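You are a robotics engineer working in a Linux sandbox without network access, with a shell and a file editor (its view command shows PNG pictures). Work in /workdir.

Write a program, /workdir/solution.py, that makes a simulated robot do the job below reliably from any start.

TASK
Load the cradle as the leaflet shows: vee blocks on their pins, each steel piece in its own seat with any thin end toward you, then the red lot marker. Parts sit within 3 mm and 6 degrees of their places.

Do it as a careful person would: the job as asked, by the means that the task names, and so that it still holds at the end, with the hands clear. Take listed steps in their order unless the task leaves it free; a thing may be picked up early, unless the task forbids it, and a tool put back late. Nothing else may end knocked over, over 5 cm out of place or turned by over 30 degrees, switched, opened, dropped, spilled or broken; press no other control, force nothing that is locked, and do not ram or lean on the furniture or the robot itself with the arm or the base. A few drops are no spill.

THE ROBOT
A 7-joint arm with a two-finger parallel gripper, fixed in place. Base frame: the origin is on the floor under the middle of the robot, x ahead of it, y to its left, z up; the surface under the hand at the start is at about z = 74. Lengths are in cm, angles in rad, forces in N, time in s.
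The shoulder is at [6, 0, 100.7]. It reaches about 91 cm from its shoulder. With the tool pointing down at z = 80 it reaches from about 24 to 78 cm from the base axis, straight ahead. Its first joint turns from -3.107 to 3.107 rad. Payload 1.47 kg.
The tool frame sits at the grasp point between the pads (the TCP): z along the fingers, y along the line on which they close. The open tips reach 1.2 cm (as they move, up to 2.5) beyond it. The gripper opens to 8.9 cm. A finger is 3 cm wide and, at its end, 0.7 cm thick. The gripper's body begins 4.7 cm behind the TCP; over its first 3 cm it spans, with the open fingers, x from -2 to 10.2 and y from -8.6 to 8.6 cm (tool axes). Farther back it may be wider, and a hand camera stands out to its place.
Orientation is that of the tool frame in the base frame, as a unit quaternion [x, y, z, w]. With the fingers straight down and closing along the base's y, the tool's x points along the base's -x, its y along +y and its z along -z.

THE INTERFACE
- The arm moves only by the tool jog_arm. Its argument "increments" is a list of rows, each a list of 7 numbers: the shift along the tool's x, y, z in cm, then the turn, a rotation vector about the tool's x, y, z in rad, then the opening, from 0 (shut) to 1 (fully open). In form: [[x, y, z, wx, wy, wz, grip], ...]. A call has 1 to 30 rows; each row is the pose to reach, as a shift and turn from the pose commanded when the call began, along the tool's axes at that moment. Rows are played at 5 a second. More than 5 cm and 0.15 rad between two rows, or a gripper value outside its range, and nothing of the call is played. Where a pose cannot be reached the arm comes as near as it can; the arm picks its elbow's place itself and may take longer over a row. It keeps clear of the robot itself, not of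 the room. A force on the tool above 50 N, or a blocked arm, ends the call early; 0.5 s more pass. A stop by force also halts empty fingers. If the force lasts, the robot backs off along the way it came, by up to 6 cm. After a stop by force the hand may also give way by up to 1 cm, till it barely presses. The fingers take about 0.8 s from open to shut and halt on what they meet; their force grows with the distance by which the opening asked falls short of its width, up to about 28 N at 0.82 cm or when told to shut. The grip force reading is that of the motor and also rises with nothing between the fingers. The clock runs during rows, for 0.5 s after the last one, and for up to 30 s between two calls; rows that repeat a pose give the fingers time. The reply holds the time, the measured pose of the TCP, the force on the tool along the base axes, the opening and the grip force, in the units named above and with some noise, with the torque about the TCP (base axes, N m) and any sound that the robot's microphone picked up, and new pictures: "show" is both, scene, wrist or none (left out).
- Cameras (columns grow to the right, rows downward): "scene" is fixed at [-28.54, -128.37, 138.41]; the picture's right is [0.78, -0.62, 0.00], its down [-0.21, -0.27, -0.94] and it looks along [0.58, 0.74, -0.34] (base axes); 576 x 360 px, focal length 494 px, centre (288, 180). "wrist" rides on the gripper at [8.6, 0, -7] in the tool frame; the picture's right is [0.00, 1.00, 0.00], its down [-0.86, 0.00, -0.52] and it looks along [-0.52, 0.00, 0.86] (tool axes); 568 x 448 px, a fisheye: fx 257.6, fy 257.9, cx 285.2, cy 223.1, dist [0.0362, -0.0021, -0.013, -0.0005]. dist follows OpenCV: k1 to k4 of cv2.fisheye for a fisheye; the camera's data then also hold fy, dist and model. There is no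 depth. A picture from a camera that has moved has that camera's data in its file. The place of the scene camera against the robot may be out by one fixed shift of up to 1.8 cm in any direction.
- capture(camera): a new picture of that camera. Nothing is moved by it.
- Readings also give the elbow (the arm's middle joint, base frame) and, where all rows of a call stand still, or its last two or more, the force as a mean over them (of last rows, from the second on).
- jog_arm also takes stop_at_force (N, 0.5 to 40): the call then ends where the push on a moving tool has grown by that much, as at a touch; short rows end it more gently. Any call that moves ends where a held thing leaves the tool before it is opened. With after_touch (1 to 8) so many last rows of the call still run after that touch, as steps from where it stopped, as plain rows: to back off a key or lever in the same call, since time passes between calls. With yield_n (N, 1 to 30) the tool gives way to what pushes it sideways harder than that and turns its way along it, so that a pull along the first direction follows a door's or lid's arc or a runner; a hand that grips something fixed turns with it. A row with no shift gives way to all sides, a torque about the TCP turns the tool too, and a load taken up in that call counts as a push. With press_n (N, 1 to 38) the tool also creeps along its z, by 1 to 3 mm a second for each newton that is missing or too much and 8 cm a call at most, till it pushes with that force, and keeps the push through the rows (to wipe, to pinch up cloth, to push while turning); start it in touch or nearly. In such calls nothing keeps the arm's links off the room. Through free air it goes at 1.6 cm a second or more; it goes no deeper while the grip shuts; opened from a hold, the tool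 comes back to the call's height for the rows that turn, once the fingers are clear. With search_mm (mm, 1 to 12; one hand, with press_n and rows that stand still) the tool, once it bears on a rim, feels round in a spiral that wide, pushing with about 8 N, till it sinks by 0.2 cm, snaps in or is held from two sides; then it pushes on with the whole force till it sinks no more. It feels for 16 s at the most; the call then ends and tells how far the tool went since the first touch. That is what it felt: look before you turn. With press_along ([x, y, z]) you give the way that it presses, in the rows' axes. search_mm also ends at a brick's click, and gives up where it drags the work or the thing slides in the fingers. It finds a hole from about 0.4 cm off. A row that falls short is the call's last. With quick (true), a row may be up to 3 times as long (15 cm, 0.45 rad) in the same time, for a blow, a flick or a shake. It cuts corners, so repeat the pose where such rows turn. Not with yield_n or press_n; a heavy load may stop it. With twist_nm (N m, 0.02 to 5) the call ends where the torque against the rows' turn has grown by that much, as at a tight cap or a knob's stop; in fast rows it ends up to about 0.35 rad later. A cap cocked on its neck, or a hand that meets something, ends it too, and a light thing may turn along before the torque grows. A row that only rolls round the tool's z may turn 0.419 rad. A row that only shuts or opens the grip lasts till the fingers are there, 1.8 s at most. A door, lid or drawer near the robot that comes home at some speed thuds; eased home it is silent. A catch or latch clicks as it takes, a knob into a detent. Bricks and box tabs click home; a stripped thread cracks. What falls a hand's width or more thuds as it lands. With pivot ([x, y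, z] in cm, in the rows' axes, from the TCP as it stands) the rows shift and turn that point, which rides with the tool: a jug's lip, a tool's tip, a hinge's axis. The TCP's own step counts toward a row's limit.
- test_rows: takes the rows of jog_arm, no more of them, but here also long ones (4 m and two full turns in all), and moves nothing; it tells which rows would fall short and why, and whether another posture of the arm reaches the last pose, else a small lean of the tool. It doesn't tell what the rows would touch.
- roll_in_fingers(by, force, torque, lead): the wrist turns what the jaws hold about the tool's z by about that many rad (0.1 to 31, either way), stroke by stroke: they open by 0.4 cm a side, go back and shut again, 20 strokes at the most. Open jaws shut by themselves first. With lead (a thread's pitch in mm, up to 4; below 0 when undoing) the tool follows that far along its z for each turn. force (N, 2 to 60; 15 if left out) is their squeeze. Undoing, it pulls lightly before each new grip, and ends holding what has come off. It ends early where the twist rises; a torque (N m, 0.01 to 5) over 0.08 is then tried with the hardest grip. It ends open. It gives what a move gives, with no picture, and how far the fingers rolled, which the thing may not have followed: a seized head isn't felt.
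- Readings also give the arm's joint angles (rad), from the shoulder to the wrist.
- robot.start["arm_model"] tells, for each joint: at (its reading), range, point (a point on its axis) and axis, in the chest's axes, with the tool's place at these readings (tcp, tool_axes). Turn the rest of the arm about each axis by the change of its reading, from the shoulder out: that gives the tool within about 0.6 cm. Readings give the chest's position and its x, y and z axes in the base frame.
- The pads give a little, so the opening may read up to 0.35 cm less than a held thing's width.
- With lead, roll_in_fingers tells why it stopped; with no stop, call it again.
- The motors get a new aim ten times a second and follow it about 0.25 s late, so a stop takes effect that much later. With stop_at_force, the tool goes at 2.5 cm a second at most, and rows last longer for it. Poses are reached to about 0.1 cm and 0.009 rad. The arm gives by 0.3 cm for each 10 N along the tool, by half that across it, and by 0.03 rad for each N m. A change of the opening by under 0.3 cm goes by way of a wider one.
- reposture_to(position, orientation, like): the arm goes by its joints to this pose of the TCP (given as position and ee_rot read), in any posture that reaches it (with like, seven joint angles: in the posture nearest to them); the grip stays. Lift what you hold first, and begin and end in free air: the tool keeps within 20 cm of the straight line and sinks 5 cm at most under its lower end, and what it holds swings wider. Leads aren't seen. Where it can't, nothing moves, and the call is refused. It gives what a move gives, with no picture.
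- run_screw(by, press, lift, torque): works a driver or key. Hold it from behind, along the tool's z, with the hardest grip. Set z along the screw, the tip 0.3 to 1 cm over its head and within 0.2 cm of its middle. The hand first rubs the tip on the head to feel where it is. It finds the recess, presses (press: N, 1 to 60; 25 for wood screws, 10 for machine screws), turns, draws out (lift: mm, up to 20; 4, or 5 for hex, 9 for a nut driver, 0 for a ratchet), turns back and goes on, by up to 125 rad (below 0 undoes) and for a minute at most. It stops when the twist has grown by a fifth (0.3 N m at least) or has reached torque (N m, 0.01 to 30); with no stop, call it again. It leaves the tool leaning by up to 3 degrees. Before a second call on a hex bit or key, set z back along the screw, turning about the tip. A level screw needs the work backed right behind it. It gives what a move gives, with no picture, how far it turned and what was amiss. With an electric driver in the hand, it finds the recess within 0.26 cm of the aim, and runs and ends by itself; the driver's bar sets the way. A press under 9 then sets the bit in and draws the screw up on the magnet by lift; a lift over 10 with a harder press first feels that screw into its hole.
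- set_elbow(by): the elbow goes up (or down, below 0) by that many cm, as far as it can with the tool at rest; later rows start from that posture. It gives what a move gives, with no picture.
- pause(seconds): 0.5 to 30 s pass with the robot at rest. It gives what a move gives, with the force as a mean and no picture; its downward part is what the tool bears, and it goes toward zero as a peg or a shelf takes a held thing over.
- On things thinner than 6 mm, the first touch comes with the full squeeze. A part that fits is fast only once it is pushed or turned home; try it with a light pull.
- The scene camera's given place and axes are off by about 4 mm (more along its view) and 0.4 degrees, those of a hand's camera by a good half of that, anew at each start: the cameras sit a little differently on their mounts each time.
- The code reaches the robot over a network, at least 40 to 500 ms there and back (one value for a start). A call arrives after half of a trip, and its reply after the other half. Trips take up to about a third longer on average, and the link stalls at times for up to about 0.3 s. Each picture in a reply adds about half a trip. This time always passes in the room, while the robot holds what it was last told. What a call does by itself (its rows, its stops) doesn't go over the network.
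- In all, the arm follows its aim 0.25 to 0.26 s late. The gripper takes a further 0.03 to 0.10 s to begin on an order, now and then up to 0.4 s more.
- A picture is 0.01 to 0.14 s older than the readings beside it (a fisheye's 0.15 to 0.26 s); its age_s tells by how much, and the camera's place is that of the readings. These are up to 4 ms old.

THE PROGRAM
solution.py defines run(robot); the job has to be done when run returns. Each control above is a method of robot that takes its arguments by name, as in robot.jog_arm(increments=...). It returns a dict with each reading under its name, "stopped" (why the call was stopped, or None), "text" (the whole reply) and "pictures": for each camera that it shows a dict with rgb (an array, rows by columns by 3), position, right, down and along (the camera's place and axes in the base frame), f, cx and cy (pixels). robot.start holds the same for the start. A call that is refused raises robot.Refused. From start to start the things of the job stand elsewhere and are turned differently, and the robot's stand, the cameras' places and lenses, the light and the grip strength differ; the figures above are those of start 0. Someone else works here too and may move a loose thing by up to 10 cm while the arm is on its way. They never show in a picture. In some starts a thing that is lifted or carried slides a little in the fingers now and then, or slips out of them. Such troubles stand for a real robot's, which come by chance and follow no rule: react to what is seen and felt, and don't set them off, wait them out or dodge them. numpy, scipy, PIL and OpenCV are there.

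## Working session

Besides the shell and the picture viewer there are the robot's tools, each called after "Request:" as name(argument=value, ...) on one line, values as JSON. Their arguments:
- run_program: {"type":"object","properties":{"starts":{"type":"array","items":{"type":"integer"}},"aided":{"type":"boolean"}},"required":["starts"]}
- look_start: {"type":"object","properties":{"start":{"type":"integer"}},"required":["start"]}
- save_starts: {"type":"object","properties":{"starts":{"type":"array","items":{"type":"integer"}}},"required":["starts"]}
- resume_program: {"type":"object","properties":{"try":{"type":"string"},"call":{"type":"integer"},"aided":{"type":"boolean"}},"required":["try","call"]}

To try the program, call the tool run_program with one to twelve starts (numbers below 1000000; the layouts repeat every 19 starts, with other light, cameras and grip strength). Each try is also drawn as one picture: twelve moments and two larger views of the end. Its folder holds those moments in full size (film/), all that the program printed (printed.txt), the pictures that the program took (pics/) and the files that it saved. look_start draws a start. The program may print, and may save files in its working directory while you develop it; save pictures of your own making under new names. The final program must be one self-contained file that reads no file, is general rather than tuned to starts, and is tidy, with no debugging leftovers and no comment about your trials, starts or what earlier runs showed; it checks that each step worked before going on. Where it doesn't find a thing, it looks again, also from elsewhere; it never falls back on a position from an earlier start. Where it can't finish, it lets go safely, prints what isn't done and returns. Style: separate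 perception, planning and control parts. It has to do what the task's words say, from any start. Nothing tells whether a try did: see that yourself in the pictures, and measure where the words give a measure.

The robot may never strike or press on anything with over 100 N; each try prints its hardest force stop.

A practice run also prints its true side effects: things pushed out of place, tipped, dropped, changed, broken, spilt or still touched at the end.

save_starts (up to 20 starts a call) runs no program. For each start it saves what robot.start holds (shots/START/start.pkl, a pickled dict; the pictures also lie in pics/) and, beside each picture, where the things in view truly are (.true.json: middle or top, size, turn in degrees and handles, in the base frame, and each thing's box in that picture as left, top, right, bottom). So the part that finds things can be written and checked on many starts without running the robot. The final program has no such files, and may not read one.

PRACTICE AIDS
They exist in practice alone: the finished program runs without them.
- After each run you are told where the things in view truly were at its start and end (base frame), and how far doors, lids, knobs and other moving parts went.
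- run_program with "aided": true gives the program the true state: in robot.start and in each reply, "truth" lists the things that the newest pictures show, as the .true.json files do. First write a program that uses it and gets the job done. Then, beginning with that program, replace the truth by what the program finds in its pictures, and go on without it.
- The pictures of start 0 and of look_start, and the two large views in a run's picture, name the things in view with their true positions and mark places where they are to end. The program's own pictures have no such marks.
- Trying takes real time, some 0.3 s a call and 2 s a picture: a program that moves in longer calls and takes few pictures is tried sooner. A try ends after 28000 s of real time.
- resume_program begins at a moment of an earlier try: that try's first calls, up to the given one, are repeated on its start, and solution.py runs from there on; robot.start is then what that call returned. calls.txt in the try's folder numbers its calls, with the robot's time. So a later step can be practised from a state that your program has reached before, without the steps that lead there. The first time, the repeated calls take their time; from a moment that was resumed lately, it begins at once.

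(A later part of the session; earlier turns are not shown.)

```bash
cd /workdir && ls src dev && wc -l src/* && cat src/0_models.py
```

```text
dev:
base.py
build.sh
cam.py
coarse.py
collect.py
debug_tail.py
exp1.py
exp2.py
geo0.py
lib.py
par.sh
t1.py
t10.py
t11.py
t12.py
t13.py
t14.py
t15.py
t2.py
t3.py
t4.py
t5.py
t6.py
t7.py
t8.py
t9.py

src:
0_models.py
1_percept.py
2_detect.py
3_plan.py
4_control.py
5_job.py
  308 src/0_models.py
  252 src/1_percept.py
  272 src/2_detect.py
  315 src/3_plan.py
   82 src/4_control.py
  278 src/5_job.py
 1507 total
"""Load the cradle as its leaflet shows: vee blocks, steel pieces, lot marker.

The file has five parts: models of the things, perception, planning, control and
the job that ties them together. Lengths are in cm, angles in rad, forces in N.
"""
from collections import Counter, namedtuple
from functools import lru_cache
from itertools import product

import cv2
import numpy as np
from scipy.spatial import ConvexHull
from scipy.spatial.transform import Rotation

# =============================================================================
# Models: poses, solids, and the shapes of the things and of the hand
# =============================================================================

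X, Y, Z = np.eye(3)


def unit(v):
    return v / (np.linalg.norm(v, axis=-1, keepdims=True) + 1e-12)


def turn(rotation_vector):
    return Rotation.from_rotvec(rotation_vector).as_matrix()


def turn_vector(matrix):
    return Rotation.from_matrix(matrix).as_rotvec()


def angle_between(a, b):
    return np.arctan2(np.linalg.norm(np.cross(a, b)), np.dot(a, b))


def swing(a, b):
    """The shortest rotation vector that takes direction a to direction b."""
    return unit(np.cross(a, b)) * angle_between(a, b)


def ramp(value, low, high):
    """0 at low, 1 at high, and level beyond them."""
    return np.clip((value - low) / (high - low), 0, 1)


def grid(*axes):
    return np.stack(np.meshgrid(*axes, indexing="ij"), -1)


class Pose:
    """A rigid transform: position p and rotation matrix R."""

    def __init__(self, p=(0, 0, 0), R=np.eye(3)):
        self.p, self.R = np.array(p, float), np.array(R, float)

    def __matmul__(self, other):
        return Pose(self.apply(other.p), self.R @ other.R)

    def inverse(self):
        return Pose(-self.p @ self.R, self.R.T)

    def apply(self, points):
        return np.asarray(points, float) @ self.R.T + self.p

    def local(self, points):
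        return (np.asarray(points, float) - self.p) @ self.R

    def shifted(self, by):
        return Pose(self.p + by, self.R)

    def turned(self, rotation_vector, about=None):
        R, about = turn(rotation_vector), self.p if about is None else about
        return Pose(about + R @ (self.p - about), R @ self.R)


def line_points(a, b, spacing):
    """Points spread along a segment, with their directions."""
    a, b = np.array(a, float), np.array(b, float)
    count = max(1, int(np.linalg.norm(b - a) / spacing))
    steps = (np.arange(count)[:, None] + 0.5) / count
    return np.hstack([a + steps * (b - a), np.tile(unit(b - a), (count, 1))])


def box(xs, ys, zs):
    return np.array(list(product(xs, ys, zs)), float)


def ring(radius, z, count=16):
    angles = np.arange(count) * 2 * np.pi / count
    return np.c_[radius * np.cos(angles), radius * np.sin(angles), np.full(count, z)]


def drum(z0, z1, radius, count=16):
    return np.vstack([ring(radius, z0, count), ring(radius, z1, count)])


def prism_edges(corners, depth, spacing):
    """Edge points of a polygon that is drawn out along the vector depth."""
    corners = np.array(corners, float)
    segments = []
    for a, b in zip(corners, np.roll(corners, -1, 0)):
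        segments += [(a, b), (a + depth, b + depth), (a, a + depth)]
    return np.vstack([line_points(a, b, spacing) for a, b in segments])


class Solid:
    """A union of convex pieces, with points on its sharp edges."""

    def __init__(self, pieces, edges=np.zeros((0, 6)), steps=()):
        self.pieces, self.edges, self.steps = pieces, edges, steps
        self.corners = np.vstack(pieces)
        self.middle = (self.corners.min(0) + self.corners.max(0)) / 2
        self.radius = np.linalg.norm(self.corners - self.middle, axis=1).max()
        faces = [np.unique(ConvexHull(piece).equations.round(5), axis=0) for piece in pieces]
        most = max(map(len, faces))
        faces = np.array([np.resize(f, (most, 4)) for f in faces], np.float32).transpose(1, 0, 2)
        self.normals, self.offsets = faces[..., :3], faces[..., 3:]

    @classmethod
    def turned(cls, steps, spacing=0.4):
        """A round part along z; each step is (from, to, radius)."""
        circles = []
        for z0, z1, radius in steps:
            for z in (z0, z1):
                points = ring(radius, z, int(2 * np.pi * radius / (0.6 * spacing)))
                circles.append(np.hstack([points, unit(np.cross(Z, points))]))
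        return cls([drum(*step) for step in steps], np.vstack(circles), steps)

    def distance(self, points):
        """Signed distance of points from the surface; it never overestimates."""
        return (self.normals @ points.T.astype(np.float32) + self.offsets).max(0).min(0)

    def first_hit(self, origin, directions, grow=0.0):
        """Where rays enter the solid, in lengths of their directions; inf for a miss."""
        slope = self.normals @ directions.T.astype(np.float32)
        height = self.normals @ origin[:, None].astype(np.float32) + self.offsets - np.float32(grow)
        with np.errstate(divide="ignore", invalid="ignore"):
            at = -height / slope
        enter = np.where(slope < 0, at, 0).max(0)
        leave = np.where(slope >= 0, at, np.inf).min(0)
        return np.where(enter < leave, enter, np.inf).min(0)

    def outline(self, eye):
        """Edge points seen from eye, their outward directions and which are silhouette."""
        edges = [self.edges]
        away = np.hypot(eye[0], eye[1])
        for z0, z1, radius in self.steps:
            for side in (-1, 1) if away > radius else ():
                angle = np.arctan2(eye[1], eye[0]) + side * np.arccos(radius / away)
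                foot = radius * np.array([np.cos(angle), np.sin(angle), 0])
                edges.append(line_points(foot + z0 * Z, foot + z1 * Z, 0.35))
        edges = np.vstack(edges)
        edges = edges[self.first_hit(eye, edges[:, :3] - eye, -0.02) > 1]
        points = edges[:, :3]
        across = unit(np.cross(edges[:, 3:], points - eye))
        ahead, behind = (np.isinf(self.first_hit(eye, points + s * across - eye)) for s in (0.06, -0.06))
        across[behind] *= -1
        keep = ~(ahead & behind)
        return points[keep], across[keep], (ahead | behind)[keep]


def vee_block(height):
    """A block with its origin in the middle of its foot, long along x."""
    half, flat, notch = 2.2, 1.85, height - 1.05
    profile = [(-half, 0), (half, 0), (half, height), (flat, height),
               (0, notch), (-flat, height), (-half, height)]
    wing = [(-0.5, 0), (half, 0), (half, height), (flat, height), (0, notch), (-0.5, notch - 0.3)]
    pieces = [np.array([(side * x, y, z) for x, z in wing for y in (-1, 1)]) for side in (-1, 1)]
    return Solid(pieces, prism_edges([(x, -1, z) for x, z in profile], 2 * Y, 0.28))


# The cradle's frame lies on the bench under its middle: x away from the robot, y to the left.
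RAIL_X, RAIL_TOP, BAR_Y, BAR_HALF = 4.2, 2.4, 17.0, 1.15
SEAT_YS = (12.4, 6.2, 0.0, -6.2, -12.4)
PIN_HEIGHT, MARKER_PIN_HEIGHT = 1.0, 1.6


def cradle_solid():
    x0, x1, y0, y1 = RAIL_X - BAR_HALF, RAIL_X + BAR_HALF, BAR_Y - BAR_HALF, BAR_Y + BAR_HALF
    pieces = [box((s * x0, s * x1), (-y1, y1), (0, RAIL_TOP)) for s in (-1, 1)]
    pieces += [box((-x1, x1), (s * y0, s * y1), (0, RAIL_TOP)) for s in (-1, 1)]
    rims = [[(-x, -y, 0), (x, -y, 0), (x, y, 0), (-x, y, 0)] for x, y in ((x0, y0), (x1, y1))]
    return Solid(pieces, np.vstack([prism_edges(rim, RAIL_TOP * Z, 0.6) for rim in rims]))


def fittings_solid():
    """The cradle's pins and bolt tabs."""
    pieces = [box((x - 0.3, x + 0.3), (-14, 14), (0, RAIL_TOP + PIN_HEIGHT)) for x in (-RAIL_X, RAIL_X)]
    pieces += [box((x - 1.1, x + 1.1), (y - 1, y + 1), (0, 0.9)) for x in (-3.6, 3.6) for y in (-19.2, 19.2)]
    return Solid(pieces + [box((-0.4, 0.4), (BAR_Y - 0.4, BAR_Y + 0.4), (0, RAIL_TOP + MARKER_PIN_HEIGHT))])


def board_solid():
    """The wooden tray of the steel pieces: a plate and two ribs with five shallow notches."""
    length, width, plate, notch, crest = 15.7, 7.2, 0.6, 1.38, 1.9
    pieces = [box((-length, length), (-width, width), (0, plate))]
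    for x, y in product(np.linspace(-15.5, 15.5, 6), (-3, 3)):
        ends = np.clip([x - 3.1, x + 3.1], -length, length)
        pieces.append(np.vstack([box(ends, (y - 0.6, y + 0.6), (0, notch)), box([x], (y - 0.6, y + 0.6), [crest])]))
    rim = np.array([(-length, -width, 0), (length, -width, 0), (length, width, 0), (-length, width, 0)])
    return Solid(pieces, prism_edges(rim, plate * Z, 0.8))


def leaflet_solid():
    """The leaflet on its stand, with the origin in the middle of its lower edge."""
    sheet = [(0, -21, 0), (0, 21, 0), (13.9, 21, 26.5), (13.9, -21, 26.5)]
    edges = [line_points(a, b, 1.0) for a, b in zip(sheet, np.roll(sheet, 1, 0))]
    return Solid([np.vstack([sheet, box([19.3], (-21, 21), [0])])], np.vstack(edges))


Kind = namedtuple("Kind", "name colour solid")
LOW = Kind("low vee block", "blue", vee_block(2.6))
HIGH = Kind("high vee block", "yellow", vee_block(3.29))
MARKER = Kind("lot marker", "red", Solid.turned([(0, 3.0, 1.3), (3.0, 4.25, 0.85)]))
DARK = Kind("dark round blank", "steel", Solid.turned([(-6.5, 6.5, 1.4)]))
BRIGHT = Kind("bright round blank", "steel", Solid.turned([(-6.2, 6.2, 1.3)]))
STEPPED = Kind("rusty stepped blank", "rust", Solid.turned([(-6.5, 2.7, 1.5), (2.7, 6.5, 0.9)]))
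SHAFT = Kind("flanged shaft", "steel", Solid.turned([(-6.65, -5.85, 1.7), (-5.85, 5.5, 1.2), (5.5, 6.65, 1.0)]))
CRADLE = Kind("cradle", "steel", cradle_solid())
FITTINGS = Kind("pins and tabs", "steel", fittings_solid())
BOARD = Kind("board", "wood", board_solid())
LEAFLET = Kind("leaflet", "paper", leaflet_solid())
BLOCKS, POLISHED = (LOW, HIGH), (DARK, BRIGHT, SHAFT)
RODS = POLISHED + (STEPPED,)


class Body:
    """A thing of some kind at some pose."""

    def __init__(self, kind, pose):
        self.kind, self.solid, self.pose = kind, kind.solid, pose

    @property
    def middle(self):
        return self.pose.apply(self.solid.middle)

    @property
    def corners(self):
        return self.pose.apply(self.solid.corners)

    def distance(self, points):
        return self.solid.distance(self.pose.local(points))

    def first_hit(self, origin, directions, grow=0.0):
        return self.solid.first_hit(self.pose.local(origin), directions @ self.pose.R, grow)


Seat = namedtuple("Seat", "name kind pose pin")


def leaflet_seats():
    """Each part's place in the cradle's frame, in the leaflet's order. Thin ends are at a rod's +z."""
    rods = (DARK, BRIGHT, STEPPED, STEPPED, SHAFT)
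    blocks, pieces = [], []
    for (rail, x), (index, y) in product((("far", RAIL_X), ("near", -RAIL_X)), enumerate(SEAT_YS)):
        kind = HIGH if rail == "near" and rods[index] is STEPPED else LOW
        blocks.append(Seat(f"{rail} pins {index + 1}", kind, Pose([x, y, RAIL_TOP], turn(np.pi / 2 * Z)), PIN_HEIGHT))
    for index, (kind, y) in enumerate(zip(rods, SEAT_YS)):
        height = RAIL_TOP + 1.5 + diameter(kind) / 2 / np.cos(np.pi / 6)
        pieces.append(Seat(f"seat {index + 1}", kind, Pose([0.15 * (kind is SHAFT), y, height], turn(-np.pi / 2 * Y)), 0))
    marker = Seat("the end pin", MARKER, Pose([0, BAR_Y, RAIL_TOP]), MARKER_PIN_HEIGHT)
    return sorted(blocks, key=lambda seat: seat.kind is HIGH) + pieces + [marker]


def diameter(kind):
    """The diameter of a round part's longest step."""
    return 2 * max(kind.solid.steps, key=lambda step: step[1] - step[0])[2]


def balance_point(kind):
    """Where a round part's centre of mass lies along its axis."""
    z0, z1, radius = np.transpose(kind.solid.steps)
    return np.average((z0 + z1) / 2, weights=(z1 - z0) * radius ** 2)


def misfit(body, pose):
    """By how many cm and rad a body is off a pose, its symmetries aside."""
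    shift = np.linalg.norm(body.middle - pose.apply(body.solid.middle))
    tilt, yaw = (angle_between(body.pose.R[:, axis], pose.R[:, axis]) for axis in (2, 0))
    if body.kind in (DARK, BRIGHT):
        tilt = min(tilt, np.pi - tilt)
    return shift, max(tilt, min(yaw, np.pi - yaw) * (body.kind in BLOCKS))


SEATS = leaflet_seats()


def resting(kind, R, spot):
    """A body turned by R that rests on a level surface with its middle over spot."""
    offsets = (kind.solid.corners - kind.solid.middle) @ R.T
    return Body(kind, Pose(spot - offsets[:, 2].min() * Z - R @ kind.solid.middle, R))


def finger_reach(opening):
    """How far the fingertips stand beyond the TCP; they move on an arc."""
    return np.interp(opening, [0, 2.2, 4.5, 6.7, 8.9], [2.5, 2.5, 2.35, 1.95, 1.25])


def finger_boxes(opening):
    """Tip, pad and knuckle of both fingers in the tool frame."""
    inner, tip = opening / 2, finger_reach(opening)
    sections = ((1.5, 0.7, 0.0, 1.8), (1.5, 1.35, 1.8, 4.3), (1.7, 1.9, 4.3, 7.2))
    return [box((-half, half), (side * inner, side * (inner + thick)), (tip - far, tip - near))
            for side in (-1, 1) for half, thick, near, far in sections]
```

```bash
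cd /workdir && cat src/1_percept.py
```

```text
# =============================================================================
# Perception: pictures, colours, and the fitting of models to edges
# =============================================================================


class Camera:
    """What is learnt about the hand camera during a run."""

    def __init__(self):
        self.error = np.zeros(10)  # shift, turn, focal length, centre, edge bias
        self.bench_tint = None


class View:
    """One picture of the hand camera."""

    def __init__(self, picture, camera, tool, opening):
        self.picture, self.camera, self.tool, self.opening = picture, camera, tool, opening
        self.rgb = cv2.GaussianBlur(picture["rgb"].astype(np.float32), (0, 0), 0.6)
        self.apply_calibration()
        self.usable = self._free_of_hand()
        self._evidence = {}

    def apply_calibration(self):
        picture, error = self.picture, self.camera.error
        U, _, V = np.linalg.svd(np.array([picture["right"], picture["down"], picture["along"]]).T)
        self.pose = Pose(picture["position"], U @ V) @ Pose(error[:3], turn(error[3:6]))
        self.focal = np.array([picture["f"], picture["fy"]]) * (1 + error[6])
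        self.centre = np.array([picture["cx"], picture["cy"]]) + error[7:9]

    def _distortion(self, angle):
        return np.polyval([*self.picture["dist"][::-1], 1], np.minimum(angle, 1.3) ** 2)

    def project(self, points):
        q = self.pose.local(points)
        off_axis = np.hypot(q[..., 0], q[..., 1]) + 1e-9
        angle = np.arctan2(off_axis, q[..., 2])
        return q[..., :2] * (angle * self._distortion(angle) / off_axis)[..., None] * self.focal + self.centre

    def mask(self, pieces, grow=0):
        """The pixels that convex pieces cover, widened by some pixels."""
        mask = np.zeros(self.rgb.shape[:2], np.uint8)
        for corners in pieces:
            sights = unit(corners - self.pose.p)
            axes = turn(swing(Z, sights.mean(0) + 1e-6))
            flat = sights @ axes
            if flat[:, 2].min() < 0.05 or (sights @ self.pose.R[:, 2]).max() < 0.3:
                continue
            rim = corners[cv2.convexHull((flat[:, :2] / flat[:, 2:]).astype(np.float32), returnPoints=False)[:, 0]]
            rim = np.linspace(rim, np.roll(rim, -1, 0), 10, endpoint=False, axis=1).reshape(-1, 3)
            cv2.fillPoly(mask, [np.round(self.project(rim) * 8).astype(np.int32)], 1, shift=3)
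        return cv2.dilate(mask, disc(grow)) > 0

    def cover(self, bodies, grow=0):
        return self.mask([b.pose.apply(piece) for b in bodies for piece in b.solid.pieces], grow)

    def _free_of_hand(self):
        rows, columns = np.indices(self.rgb.shape[:2])
        across, down = (columns - self.centre[0]) / self.focal[0], (rows - self.centre[1]) / self.focal[1]
        fingers = self.mask([self.tool.apply(b) for b in finger_boxes(self.opening)], 4)
        linkage = (down > 0.44) & (np.abs(across) > 0.055 * self.opening)
        return (np.hypot(across, down) < 1.08) & (down < 0.63) & ~fingers & ~linkage

    def chroma(self):
        """Log ratios of red and of blue to green."""
        logs = np.log(self.rgb + 4)
        return logs[..., ::2] - logs[..., 1:2]

    def evidence(self, colour):
        """For each pixel, from 0 to 1: is it of this material?"""
        if colour not in self._evidence:
            red, blue = np.moveaxis(self.chroma() - self.camera.bench_tint, -1, 0)
            value = COLOURS[colour](red, blue).astype(np.float32)
            if colour == "steel":  # wide glare on the bench and the fringes of blue things look like steel
                glare = cv2.morphologyEx(np.uint8(self.rgb.max(-1) > 248), cv2.MORPH_OPEN, disc(8))
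                value *= cv2.dilate(glare | np.uint8(blue - red > 0.58), disc(2)) == 0
            self._evidence[colour] = value
        return self._evidence[colour]


COLOURS = {
    "blue": lambda r, b: ramp(b - r, 0.36, 0.66) * ramp(-r - 0.45 * b, 0.0, 0.06),
    "yellow": lambda r, b: ramp(-b - 1.5 * r, 0.15, 0.45),
    "red": lambda r, b: ramp(r + b, 0.25, 0.45) * ramp(r, 0.25, 0.45),
    "rust": lambda r, b: ramp(r + 0.6 * b, 0.1, 0.17) * ramp(r, 0.1, 0.2) * ramp(r + b, 0.42, 0.3),
    "wood": lambda r, b: ramp(r - b, 0.1, 0.22) * ramp(r + 0.6 * b, 0.17, 0.1) * ramp(-b - 1.5 * r, 0.4, 0.2),
    "steel": lambda r, b: ramp(b, 0.035, 0.09) * ramp(b - r, 0.6, 0.4) * ramp(r, 0.2, 0.1),
    "paper": lambda r, b: ramp(np.hypot(1.5 * r, b), 0.05, 0.09),
    "bench": lambda r, b: ramp(np.hypot(1.5 * r, b), 0.09, 0.05),
}


def disc(radius):
    return cv2.getStructuringElement(cv2.MORPH_ELLIPSE, (2 * radius + 1,) * 2)


def sample(image, pixels):
    """Bilinear values of an image at an array of pixel positions; 0 outside."""
    pixels = np.asarray(pixels, np.float32)
    if image.dtype == bool:
        return sample(image.view(np.uint8), np.round(pixels)) > 0
    if pixels.size == 0:
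        return np.zeros(pixels.shape[:-1] + image.shape[2:], image.dtype)
    values = cv2.remap(image, pixels.reshape(len(pixels), -1, 2), None, cv2.INTER_LINEAR)
    return values.reshape(pixels.shape[:-1] + image.shape[2:])


def bench_tint(view, height):
    """The commonest light colour within the arm's reach is that of the bench."""
    pixels = view.project(grid(np.arange(25, 90), np.arange(-60, 60), [height]).reshape(-1, 3))
    rgb = sample(view.rgb, pixels)
    light = sample(view.usable, pixels) & (rgb.max(1) < 250) & (rgb[:, 2] < 1.15 * rgb[:, 0]) & (rgb[:, 1] > 50)
    tints = sample(view.chroma(), pixels)[light]
    seeds = tints[::max(1, len(tints) // 200)]
    tint = seeds[(np.linalg.norm(seeds[:, None] - tints, axis=2) < 0.03).sum(1).argmax()]
    for _ in range(5):
        tint = tints[np.linalg.norm(tints - tint, axis=1) < 0.05].mean(0)
    return tint


def hidden(eye, points, bodies, grow=0.15):
    """Which of the points lie behind or in one of the bodies."""
    rays = points - eye
    sights = unit(rays)
    result = np.zeros(len(points), bool)
    for body in bodies:
        near = np.linalg.norm(np.cross(sights, body.middle - eye), axis=1) < body.solid.radius + grow
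        if near.any():
            result[near] |= body.first_hit(eye, rays[near], grow) < 1
    return result


Trace = namedtuple("Trace", "points pixels normals pull outer")


def trace(view, body, others, by_colour):
    """Where a body's visible edges should lie in a picture; by_colour keeps those that bound its colour.

    pull is how many pixels an edge moves outward for each cm of shift in the base frame.
    """
    eye = body.pose.local(view.pose.p)
    if not sample(view.usable, view.project(body.corners)).any() and body.solid.radius < 10:
        return None
    points, across, outer = body.solid.outline(eye)
    coloured = outer
    if body.kind in RODS:  # their end faces are of another colour
        onto_face = across[:, 2] * (eye[2] - points[:, 2])
        across = np.where((~outer & (onto_face < 0))[:, None], -across, across)
        coloured = np.where(outer, onto_face < 0.5, np.abs(points[:, 2]) > 6)
    if by_colour and body.kind in POLISHED:  # the flanks of polished steel mirror the bench
        points = points * [0.82, 0.82, 1] + 0.25 * body.pose.R[2]
    points, across = body.pose.apply(points), across @ body.pose.R.T
    pixels = view.project(points)
    keep = sample(view.usable, pixels) & (coloured | (not by_colour))
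    keep[keep] = ~hidden(view.pose.p, points[keep], others)
    points, across, outer, pixels = points[keep], across[keep], outer[keep], pixels[keep]
    if len(points) < 4:
        return None
    jacobian = np.stack([(view.project(points + 0.01 * axis) - pixels) / 0.01 for axis in (X, Y, Z)], -1)
    normals = unit(np.einsum("nij,nj->ni", jacobian, np.cross(across, points - view.pose.p)))[:, ::-1] * [1, -1]
    normals *= np.sign(np.einsum("ni,nij,nj->n", normals, jacobian, across))[:, None]
    return Trace(points, pixels, normals, np.einsum("ni,nij->nj", normals, jacobian), outer)


def measure_edges(view, edges, reach, colour=None):
    """How many pixels farther out than traced the picture's edges lie, and how sure each is."""
    pixels, normals, along = edges.pixels, edges.normals, edges.normals[:, ::-1] * [1, -1]
    gap = 3 if colour else 1
    steps = np.arange(-2 * reach - gap, 2 * reach + gap + 1) / 2
    lines = pixels[:, None] + steps[:, None] * normals[:, None]
    image = view.evidence(colour) if colour else view.rgb
    profile = sum(sample(image, lines + side * along[:, None]) for side in (-1, 0, 1)) / 3
    drop = profile[:, :-2 * gap] - profile[:, 2 * gap:]
    if colour:
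        strength, enough = drop, (0.15, 0.5)
    else:
        grey = drop.mean(-1, keepdims=True)
        strength, enough = np.linalg.norm(drop - 0.6 * grey, axis=-1), (1.5, 5.0)
    usable = sample(view.usable, lines)
    strength = strength * (usable[:, :-2 * gap] & usable[:, 2 * gap:])
    before, here, after = strength[:, :-2], strength[:, 1:-1], strength[:, 2:]
    steps = steps[gap + 1:-gap - 1]
    merit = here * (here >= before) * (here > after) * np.exp(-0.5 * (steps / (0.8 * reach)) ** 2)
    best = np.arange(len(pixels)), merit.argmax(1)
    bend = np.minimum(before[best] - 2 * here[best] + after[best], -1e-6)
    offset = steps[best[1]] + 0.25 * np.clip((before[best] - after[best]) / bend, -1, 1)
    return offset, ramp(here[best], *enough) * (merit[best] > 0)


def robust_step(jacobian, offset, weight, noise, prior_offset, prior_spread):
    """One step of a least-squares fit that discounts outliers and respects a prior."""
    stiffness = 1 / np.asarray(prior_spread, float) ** 2
    step = np.zeros(jacobian.shape[1])
    for scale in noise * np.array([4, 2, 1, 1, 1]):
        w = weight / (1 + ((offset - jacobian @ step) / scale) ** 2) ** 2 / (3 * noise) ** 2
        step = np.linalg.solve(jacobian.T @ (w[:, None] * jacobian) + np.diag(stiffness),
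                               jacobian.T @ (w * offset) + stiffness * prior_offset)
    return step


# A stage of a fit: how many pixels to search, by colour or by contrast, and the noise to expect.
COARSE = ((14, True, 4.0), (10, True, 3.0), (6, True, 2.0), (4, True, 1.5))
FINE = ((3, False, 1.0), (2, False, 0.7), (2, False, 0.6))


def fit(body, views, others, spread, stages, anchor=None, axes=np.eye(3)):
    """The body moved onto its edges; spread is its freedom from anchor along and about axes."""
    anchor = anchor or body
    for reach, by_colour, noise in stages:
        rows = []
        for view in views:
            e = trace(view, body, others, by_colour)
            if e:
                offset, weight = measure_edges(view, e, reach, by_colour and body.kind.colour)
                offset -= e.outer * view.camera.error[9]
                rows.append(np.c_[e.pull @ axes, np.cross(e.points - body.middle, e.pull) @ axes, offset, weight])
        if not rows:
            break
        rows = np.vstack(rows)
        back = np.r_[(anchor.middle - body.middle) @ axes, turn_vector(anchor.pose.R @ body.pose.R.T) @ axes]
        step = robust_step(rows[:, :6], rows[:, 6], rows[:, 7], noise, back, spread)
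        body = Body(body.kind, body.pose.turned(axes @ step[3:], body.middle).shifted(axes @ step[:3]))
    return body


def calibrate(camera, views, bodies, others, stages, lens=1.0):
    """Fit the camera's mounting and the places of bodies that stand on the bench together."""
    spread = np.r_[0.3, 0.3, 0.5, [0.006] * 3, 0.005 * lens, [1.0 * lens] * 2, 0.3, 1.0, [1.0, 1.0, 0.2] * len(bodies)]
    for reach, by_colour, noise in stages:
        rows = []
        for view, (index, body) in product(views, enumerate(bodies)):
            e = trace(view, body, [b for b in bodies + others if b is not body], by_colour)
            if not e:
                continue
            row = np.zeros((len(e.points), len(spread) + 2))
            row[:, 0:3] = -e.pull @ view.pose.R
            row[:, 3:6] = -np.cross(e.points - view.pose.p, e.pull) @ view.pose.R
            row[:, 6] = (e.normals * (e.pixels - view.centre)).sum(1)
            row[:, 7:11] = np.c_[e.normals, e.outer, e.pull[:, 2]]
            row[:, 11 + 3 * index:14 + 3 * index] = np.c_[e.pull[:, :2], np.cross(e.points - body.pose.p, e.pull)[:, 2]]
            row[:, -2:] = np.transpose(measure_edges(view, e, reach, by_colour and body.kind.colour))
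            rows.append(row)
        rows = np.vstack(rows)
        back = np.r_[-camera.error, np.zeros(len(spread) - 10)]
        step = robust_step(rows[:, :-2], rows[:, -2] - rows[:, 9] * camera.error[9], rows[:, -1], noise, back, spread)
        camera.error = camera.error + step[:10]
        for body, (x, y, yaw) in zip(bodies, step[11:].reshape(-1, 3)):
            body.pose = body.pose.turned(yaw * Z).shifted([x, y, step[10]])
        for view in views:
            view.apply_calibration()
```

```bash
cd /workdir && cat src/2_detect.py
```

```text
def agreement(body, views, others):
    """From 0 to 1: how well the pictures bear out a body's colour and its edges."""
    colours, edges = [], []
    for view in views:
        e = trace(view, body, others, True)
        if e:
            inside, outside = (sample(view.evidence(body.kind.colour), e.pixels + s * e.normals) for s in (-2.5, 2.5))
            colours.append(inside * (1 - outside))
            offset, weight = measure_edges(view, trace(view, body, others, False), 4)
            edges.append(weight * np.exp(-0.5 * offset ** 2))
    if sum(map(len, colours)) < 6 * min(body.solid.radius, 10):
        return 0.0
    return float(np.sqrt(np.concatenate(colours).mean() * np.concatenate(edges).mean()))


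# =============================================================================
# Perception: finding the things
# =============================================================================


class TopView:
    """Several views laid over each other on a level raster, with known bodies left out."""

    def __init__(self, views, frame, xs, ys, cell, known=()):
        self.frame, self.cell = frame, cell
        self.points = frame.apply(grid(np.arange(*xs, cell), np.arange(*ys, cell), [0])[:, :, 0])
        self.layers = []
        for view in views:
            pixels, sights = view.project(self.points), view.pose.p - self.points
            weight = sights[..., 2] ** 2 / np.linalg.norm(sights, axis=-1) ** 4
            self.layers.append((view, pixels, weight * sample(view.usable & ~view.cover(known, 2), pixels)))

    def evidence(self, colour):
        total = sum(weight * sample(view.evidence(colour), pixels) for view, pixels, weight in self.layers)
        return (total / (sum(weight for _, _, weight in self.layers) + 1e-6)).astype(np.float32)

    def matches(self, colour, shape, size, yaws, count=1):
        """Best (score, pose) at which the colour fills a shape, given by signed distance, but not its surround."""
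        image, best = self.evidence(colour), []
        ticks = np.arange(-int(size / self.cell), int(size / self.cell) + 1) * self.cell
        scores = []
        for yaw in yaws:
            u, v, _ = np.moveaxis(grid(ticks, ticks, [0])[:, :, 0] @ turn(yaw * Z), -1, 0)
            inside, around = shape(u, v) < 0, np.abs(shape(u, v) - 1.5) < 0.8
            kernel = inside / inside.sum() - around / around.sum()
            scores.append(cv2.filter2D(image, -1, kernel, borderType=cv2.BORDER_REPLICATE))
        score, index = np.max(scores, 0), np.argmax(scores, 0)
        for _ in range(count):
            at = np.unravel_index(score.argmax(), score.shape)
            best.append((float(score[at]), Pose(self.points[at], self.frame.R @ turn(yaws[index[at]] * Z))))
            u, v, _ = np.moveaxis(best[-1][1].local(self.points), -1, 0)
            score[shape(u, v) < 1.0] = -1
        return best


def rectangle(half_length, half_width):
    return lambda u, v: np.maximum(np.abs(u) - half_length, np.abs(v) - half_width)


WORK_AREA = (-32, 46), (-62, 60)  # x and y around the cradle
SURE, LIKELY = 0.72, 0.5  # levels of agreement
HALF_TURN = np.radians(np.arange(-90, 90, 3))
ON_BENCH = (2, 2, 0.01, 1e-4, 1e-4, 0.5)
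ANYHOW = (2, 2, 2, 0.5, 0.5, 0.5)


def find_cradle(views, bench_height):
    """The cradle, or None: a steel ring with its x pointing away from the robot."""
    top = TopView(views, Pose([0, 0, bench_height + 2]), (10, 110), (-80, 80), 0.4)
    score, pose = top.matches("steel", lambda u, v: np.abs(rectangle(RAIL_X, BAR_Y)(u, v)) - 1.2, 23, HALF_TURN)[0]
    if pose.R[:, 0] @ pose.p < 0:
        pose = pose.turned(np.pi * Z)
    return fit(Body(CRADLE, pose.shifted(-2 * Z)), views, [], ON_BENCH, COARSE[2:]) if score > 0.45 else None


def find_leaflet(views, cradle):
    top = TopView(views, cradle.pose, (6, 45), (-50, 50), 0.5, [cradle])
    score, pose = top.matches("paper", lambda u, v: np.where(u < 5, np.maximum(-u, np.abs(v) - 21), 9), 25,
                              HALF_TURN[15:-15])[0]
    return fit(Body(LEAFLET, pose), views, [], ON_BENCH, COARSE[1:] + FINE) if score > 0.25 else None


def find_board(views, cradle, known):
    top = TopView(views, cradle.pose.shifted(0.6 * Z), *WORK_AREA, 0.5, known)
    score, pose = top.matches("wood", rectangle(15.7, 7.2), 21, HALF_TURN)[0]
    return fit(Body(BOARD, pose.shifted(-0.6 * Z)), views, known, ON_BENCH, COARSE[1:] + FINE) if score > 0.35 else None


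def find_bench(views, cradle):
    """The outline of the bench around the cradle, in the base frame."""
    top = TopView(views, cradle.pose, *WORK_AREA, 0.5)
    bench = cv2.morphologyEx(np.uint8(top.evidence("bench") > 0.4), cv2.MORPH_OPEN, disc(4))
    return cv2.convexHull(np.float32(np.vstack([top.points[bench > 0], cradle.corners])[:, :2]))


def best_views(views, point, count=4):
    """The nearest views that show a point."""
    showing = [v for v in views if sample(v.usable, v.project(point + ring(1.5, 0, 6))).mean() > 0.4]
    return sorted(showing, key=lambda v: np.linalg.norm(v.pose.p - point))[:count]


def best_fit(guesses, views, others, spread, keep):
    """(agreement, body) of the best of some guesses; the most promising are fitted in full."""
    rough = [fit(guess, views, others, spread, COARSE[1:3]) for guess in guesses]
    if len(rough) > keep:
        rough = sorted(rough, key=lambda body: -agreement(body, views, others))[:keep]
    fitted = [fit(body, views, others, spread, COARSE[2:] + FINE) for body in rough]
    return max(((agreement(body, views, others), body) for body in fitted), key=lambda pair: pair[0])


def explain_small_part(kind, hint, views, others):
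    """A block or the marker near a pose on the bench: upright if that fits, else fallen over or leaning."""
    yaws = [turn(yaw * Z) @ hint.R for yaw in np.radians(np.arange(0, 360, 45))]
    is_block = kind in BLOCKS
    results = [best_fit([resting(kind, R, hint.p) for R in yaws[:4 if is_block else 1]], views, others, ON_BENCH, 2)]
    if results[0][0] < SURE:
        for side in (np.pi / 2 * X, np.pi * X, np.pi / 2 * Y)[:3 if is_block else 2]:
            score, body = best_fit([resting(kind, R @ turn(side), hint.p) for R in yaws], views, others, ON_BENCH, 3)
            results.append((score - 0.03, body))
    if max(score for score, _ in results) < SURE and len(views) > 1:
        score, body = best_fit([body for _, body in results], views, others, ANYHOW, 4)
        results.append((score - 0.08, body))
    return max(results, key=lambda pair: pair[0])


def finish(body, views):
    """A rod's lightness against what lies beside it, and how finely it is patterned along its middle."""
    lightness, pattern = [], []
    for view in views:
        eye = body.pose.local(view.pose.p)
        facing = unit(eye * [1, 1, 0])
        offsets = [np.cos(a) * 1.2 * facing + np.sin(a) * 1.2 * np.cross(Z, facing) for a in np.linspace(-0.9, 0.9, 9)]
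        offsets += [away * np.cross(Z, facing) for away in (-4, -3, 3, 4)]
        pixels = view.project(body.pose.apply(np.array(offsets)[:, None] + np.arange(-3, 3, 0.05)[:, None] * Z))
        if sample(view.usable, pixels[4]).mean() > 0.8:
            light = np.log(sample(view.rgb, pixels)[..., 1] + 4)
            lightness.append(np.median(light[:9]) - np.percentile(light[9:], 75))
            pattern.append(np.abs(cv2.blur(light[:9], (3, 1)) - cv2.blur(light[:9], (31, 1))).mean())
    return (np.median(lightness), np.median(pattern)) if lightness else (0.0, 0.012)


def explain_rod(kind, hint, views, others):
    """A steel piece near a pose on the bench, level or propped up, whichever way round fits better."""
    results = []
    for side in (1, -1)[:len(kind.solid.steps)]:
        guesses = [Body(kind, Pose(hint.p + (1.7 + 3 * abs(slope)) * Z, hint.R @ turn((side * np.pi / 2 + slope) * Y)))
                   for slope in (0, -0.25, 0.25)]
        results.append(best_fit(guesses, views, others, (2, 2, 0.7, 0.2, 0.2, 0.3), 2))
    return max(results, key=lambda pair: pair[0])


def explain_polished(hint, views, others):
    """One of the three grey steel pieces, told apart by lightness, by the shaft's grooves and by shape."""
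    plain = explain_rod(BRIGHT, hint, views, others)
    lightness, pattern = finish(plain[1], views)
    if lightness < -0.62 and pattern < 0.02:
        return explain_rod(DARK, hint, views, others)
    flanged = explain_rod(SHAFT, hint, views, others)
    return flanged if flanged[0] + 15 * (pattern - 0.012) > plain[0] else plain


class Scene:
    """What is known about the bench and the things on it."""

    def __init__(self, cradle):
        self.cradle, self.leaflet, self.board, self.bench = cradle, None, None, None
        self.loose, self.seated = [], {}

    @property
    def height(self):
        return self.cradle.pose.p[2]

    def fixtures(self):
        return [b for b in (self.cradle, Body(FITTINGS, self.cradle.pose), self.leaflet, self.board) if b]

    def bodies(self, but=None):
        return [b for b in self.fixtures() + self.loose + list(self.seated.values()) if b is not but]

    def screens(self, but=None):
        """The bodies that can hide a part from the camera."""
        return [b for b in self.bodies(but) if b.kind is not FITTINGS]

    def place(self, seat):
        return self.cradle.pose @ seat.pose

    def inside_bench(self, point):
        """How far a point lies within the bench's edge."""
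        return cv2.pointPolygonTest(self.bench, (float(point[0]), float(point[1])), True)

    def missing(self):
        return Counter(s.kind for s in SEATS if s not in self.seated) - Counter(b.kind for b in self.loose)

    def find_furniture(self, views):
        self.leaflet = find_leaflet(views, self.cradle) or self.leaflet
        self.board = find_board(views, self.cradle, self.screens(self.board)) or self.board
        self.bench = find_bench(views, self.cradle)

    def find_parts(self, views, levels=(0,)):
        """Add the missing parts that the views show, on the bench or at other levels above it."""
        for level, colour in product(levels, ("red", "blue", "yellow", "rust", "steel")):
            kinds = [kind for kind in self.missing().elements() if kind.colour == colour]
            if kinds:
                for score, body in sorted(self._candidates(views, kinds, level), key=lambda pair: -pair[0]):
                    if score > LIKELY + 0.1 * (body.kind not in POLISHED) and self._has_room_for(body):
                        self.loose.append(body)

    def _candidates(self, views, kinds, level):
        kind, others = kinds[0], self.screens()
        alike = [b for b in self.bodies() if b.kind.colour in (kind.colour, "paper")]
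        top = TopView(views, self.cradle.pose.shifted((level + 1.7) * Z), *WORK_AREA, 0.3, alike)
        shape, size, yaws = (rectangle(6, 1), 9, HALF_TURN[::2]) if kind in RODS else (rectangle(1.7, 1), 5, HALF_TURN[::5])
        hints = [pose.shifted(-1.7 * Z) for score, pose in top.matches(kind.colour, shape, size, yaws, len(kinds) + 12)
                 if score > 0.35 and self.inside_bench(pose.p) > -1.5 and np.linalg.norm(pose.p - SHOULDER) < 95]
        for hint in hints[:len(kinds) + 2]:
            near = best_views(views, hint.p + 1.7 * Z)
            if kind in POLISHED:
                yield explain_polished(hint, near, others)
            else:
                yield (explain_rod if kind in RODS else explain_small_part)(kind, hint, near, others)

    def _has_room_for(self, body):
        return body.kind in self.missing() and all(b.distance(body.middle[None])[0] > 0.3 for b in self.screens())

    def measure(self, part, views):
        """Fit a loose part anew. Returns it, or forgets it and returns None if it is no longer there."""
        others = self.screens(part)
        if part.kind in RODS:
            spread = (1, 1, 0.7, 0.2, 0.2, 0.3) if len(views) > 1 else (1, 1, 0.03, 0.005, 0.005, 0.3)
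        else:
            spread = ON_BENCH
        fits = [fit(part, views, others, spread, stages) for stages in (FINE, COARSE + FINE)]
        score, body = max(((agreement(b, views, others), b) for b in fits), key=lambda pair: pair[0])
        self.loose.remove(part)
        log("measure", part.kind.name, round(score, 2), body.middle - part.middle)
        if score < LIKELY + 0.1 * (body.kind not in POLISHED):
            return None
        self.loose.append(body)
        return body

    def refresh(self, views, around, but=None):
        """Follow the loose parts near a point that are in plain view and no longer where they were."""
        for part in list(self.loose):
            if part is not but and np.linalg.norm(part.middle - around) < 18:
                others = self.screens(part)
                showing = [v for v in views if in_plain_view(v, part, others)]
                if showing and agreement(part, showing, others) < 0.35:
                    self.measure(part, showing)
        self.find_parts(views)


def in_plain_view(view, body, others):
    return np.mean(sample(view.usable, view.project(body.corners)) & ~hidden(view.pose.p, body.corners, others, -0.2)) > 0.7


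def measure_held(body, view, others):
    """(agreement, body) for a part in the fingers, which may have slid along the pads or turned between them."""
    axes = view.tool.R
    stayed = fit(body, [view], others, (0.04, 0.04, 0.02, 0.003, 0.006, 0.005), FINE, axes=axes)
    slid = fit(body, [view], others, (1, 0.05, 1, 0.005, 0.3, 0.01), COARSE[:1] + COARSE + FINE, axes=axes)
    results = [(agreement(stayed, [view], others) + 0.04, stayed), (agreement(slid, [view], others), slid)]
    log("held", round(results[0][0] - .04, 2), round(results[1][0], 2), (stayed.middle - body.middle) @ axes, (slid.middle - body.middle) @ axes, turn_vector(slid.pose.R @ body.pose.R.T) @ axes)
    return max(results, key=lambda pair: pair[0])


def measure_seated(kind, place, views, others):
    """(agreement, body) for a part that should be at its place."""
    free = 0.3 if len(views) > 1 else 0.02
    spread = (0.02, 0.05, 0.5, 0.005, 0.005, 0.005) if kind in RODS else (0.3, 0.3, free, 0.1 * free, 0.1 * free, 0.05)
    fits = [fit(Body(kind, place), views, others, spread, stages, axes=place.R) for stages in (FINE, COARSE[1:] + FINE)]
    return max(((agreement(body, views, others), body) for body in fits), key=lambda pair: pair[0])
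```

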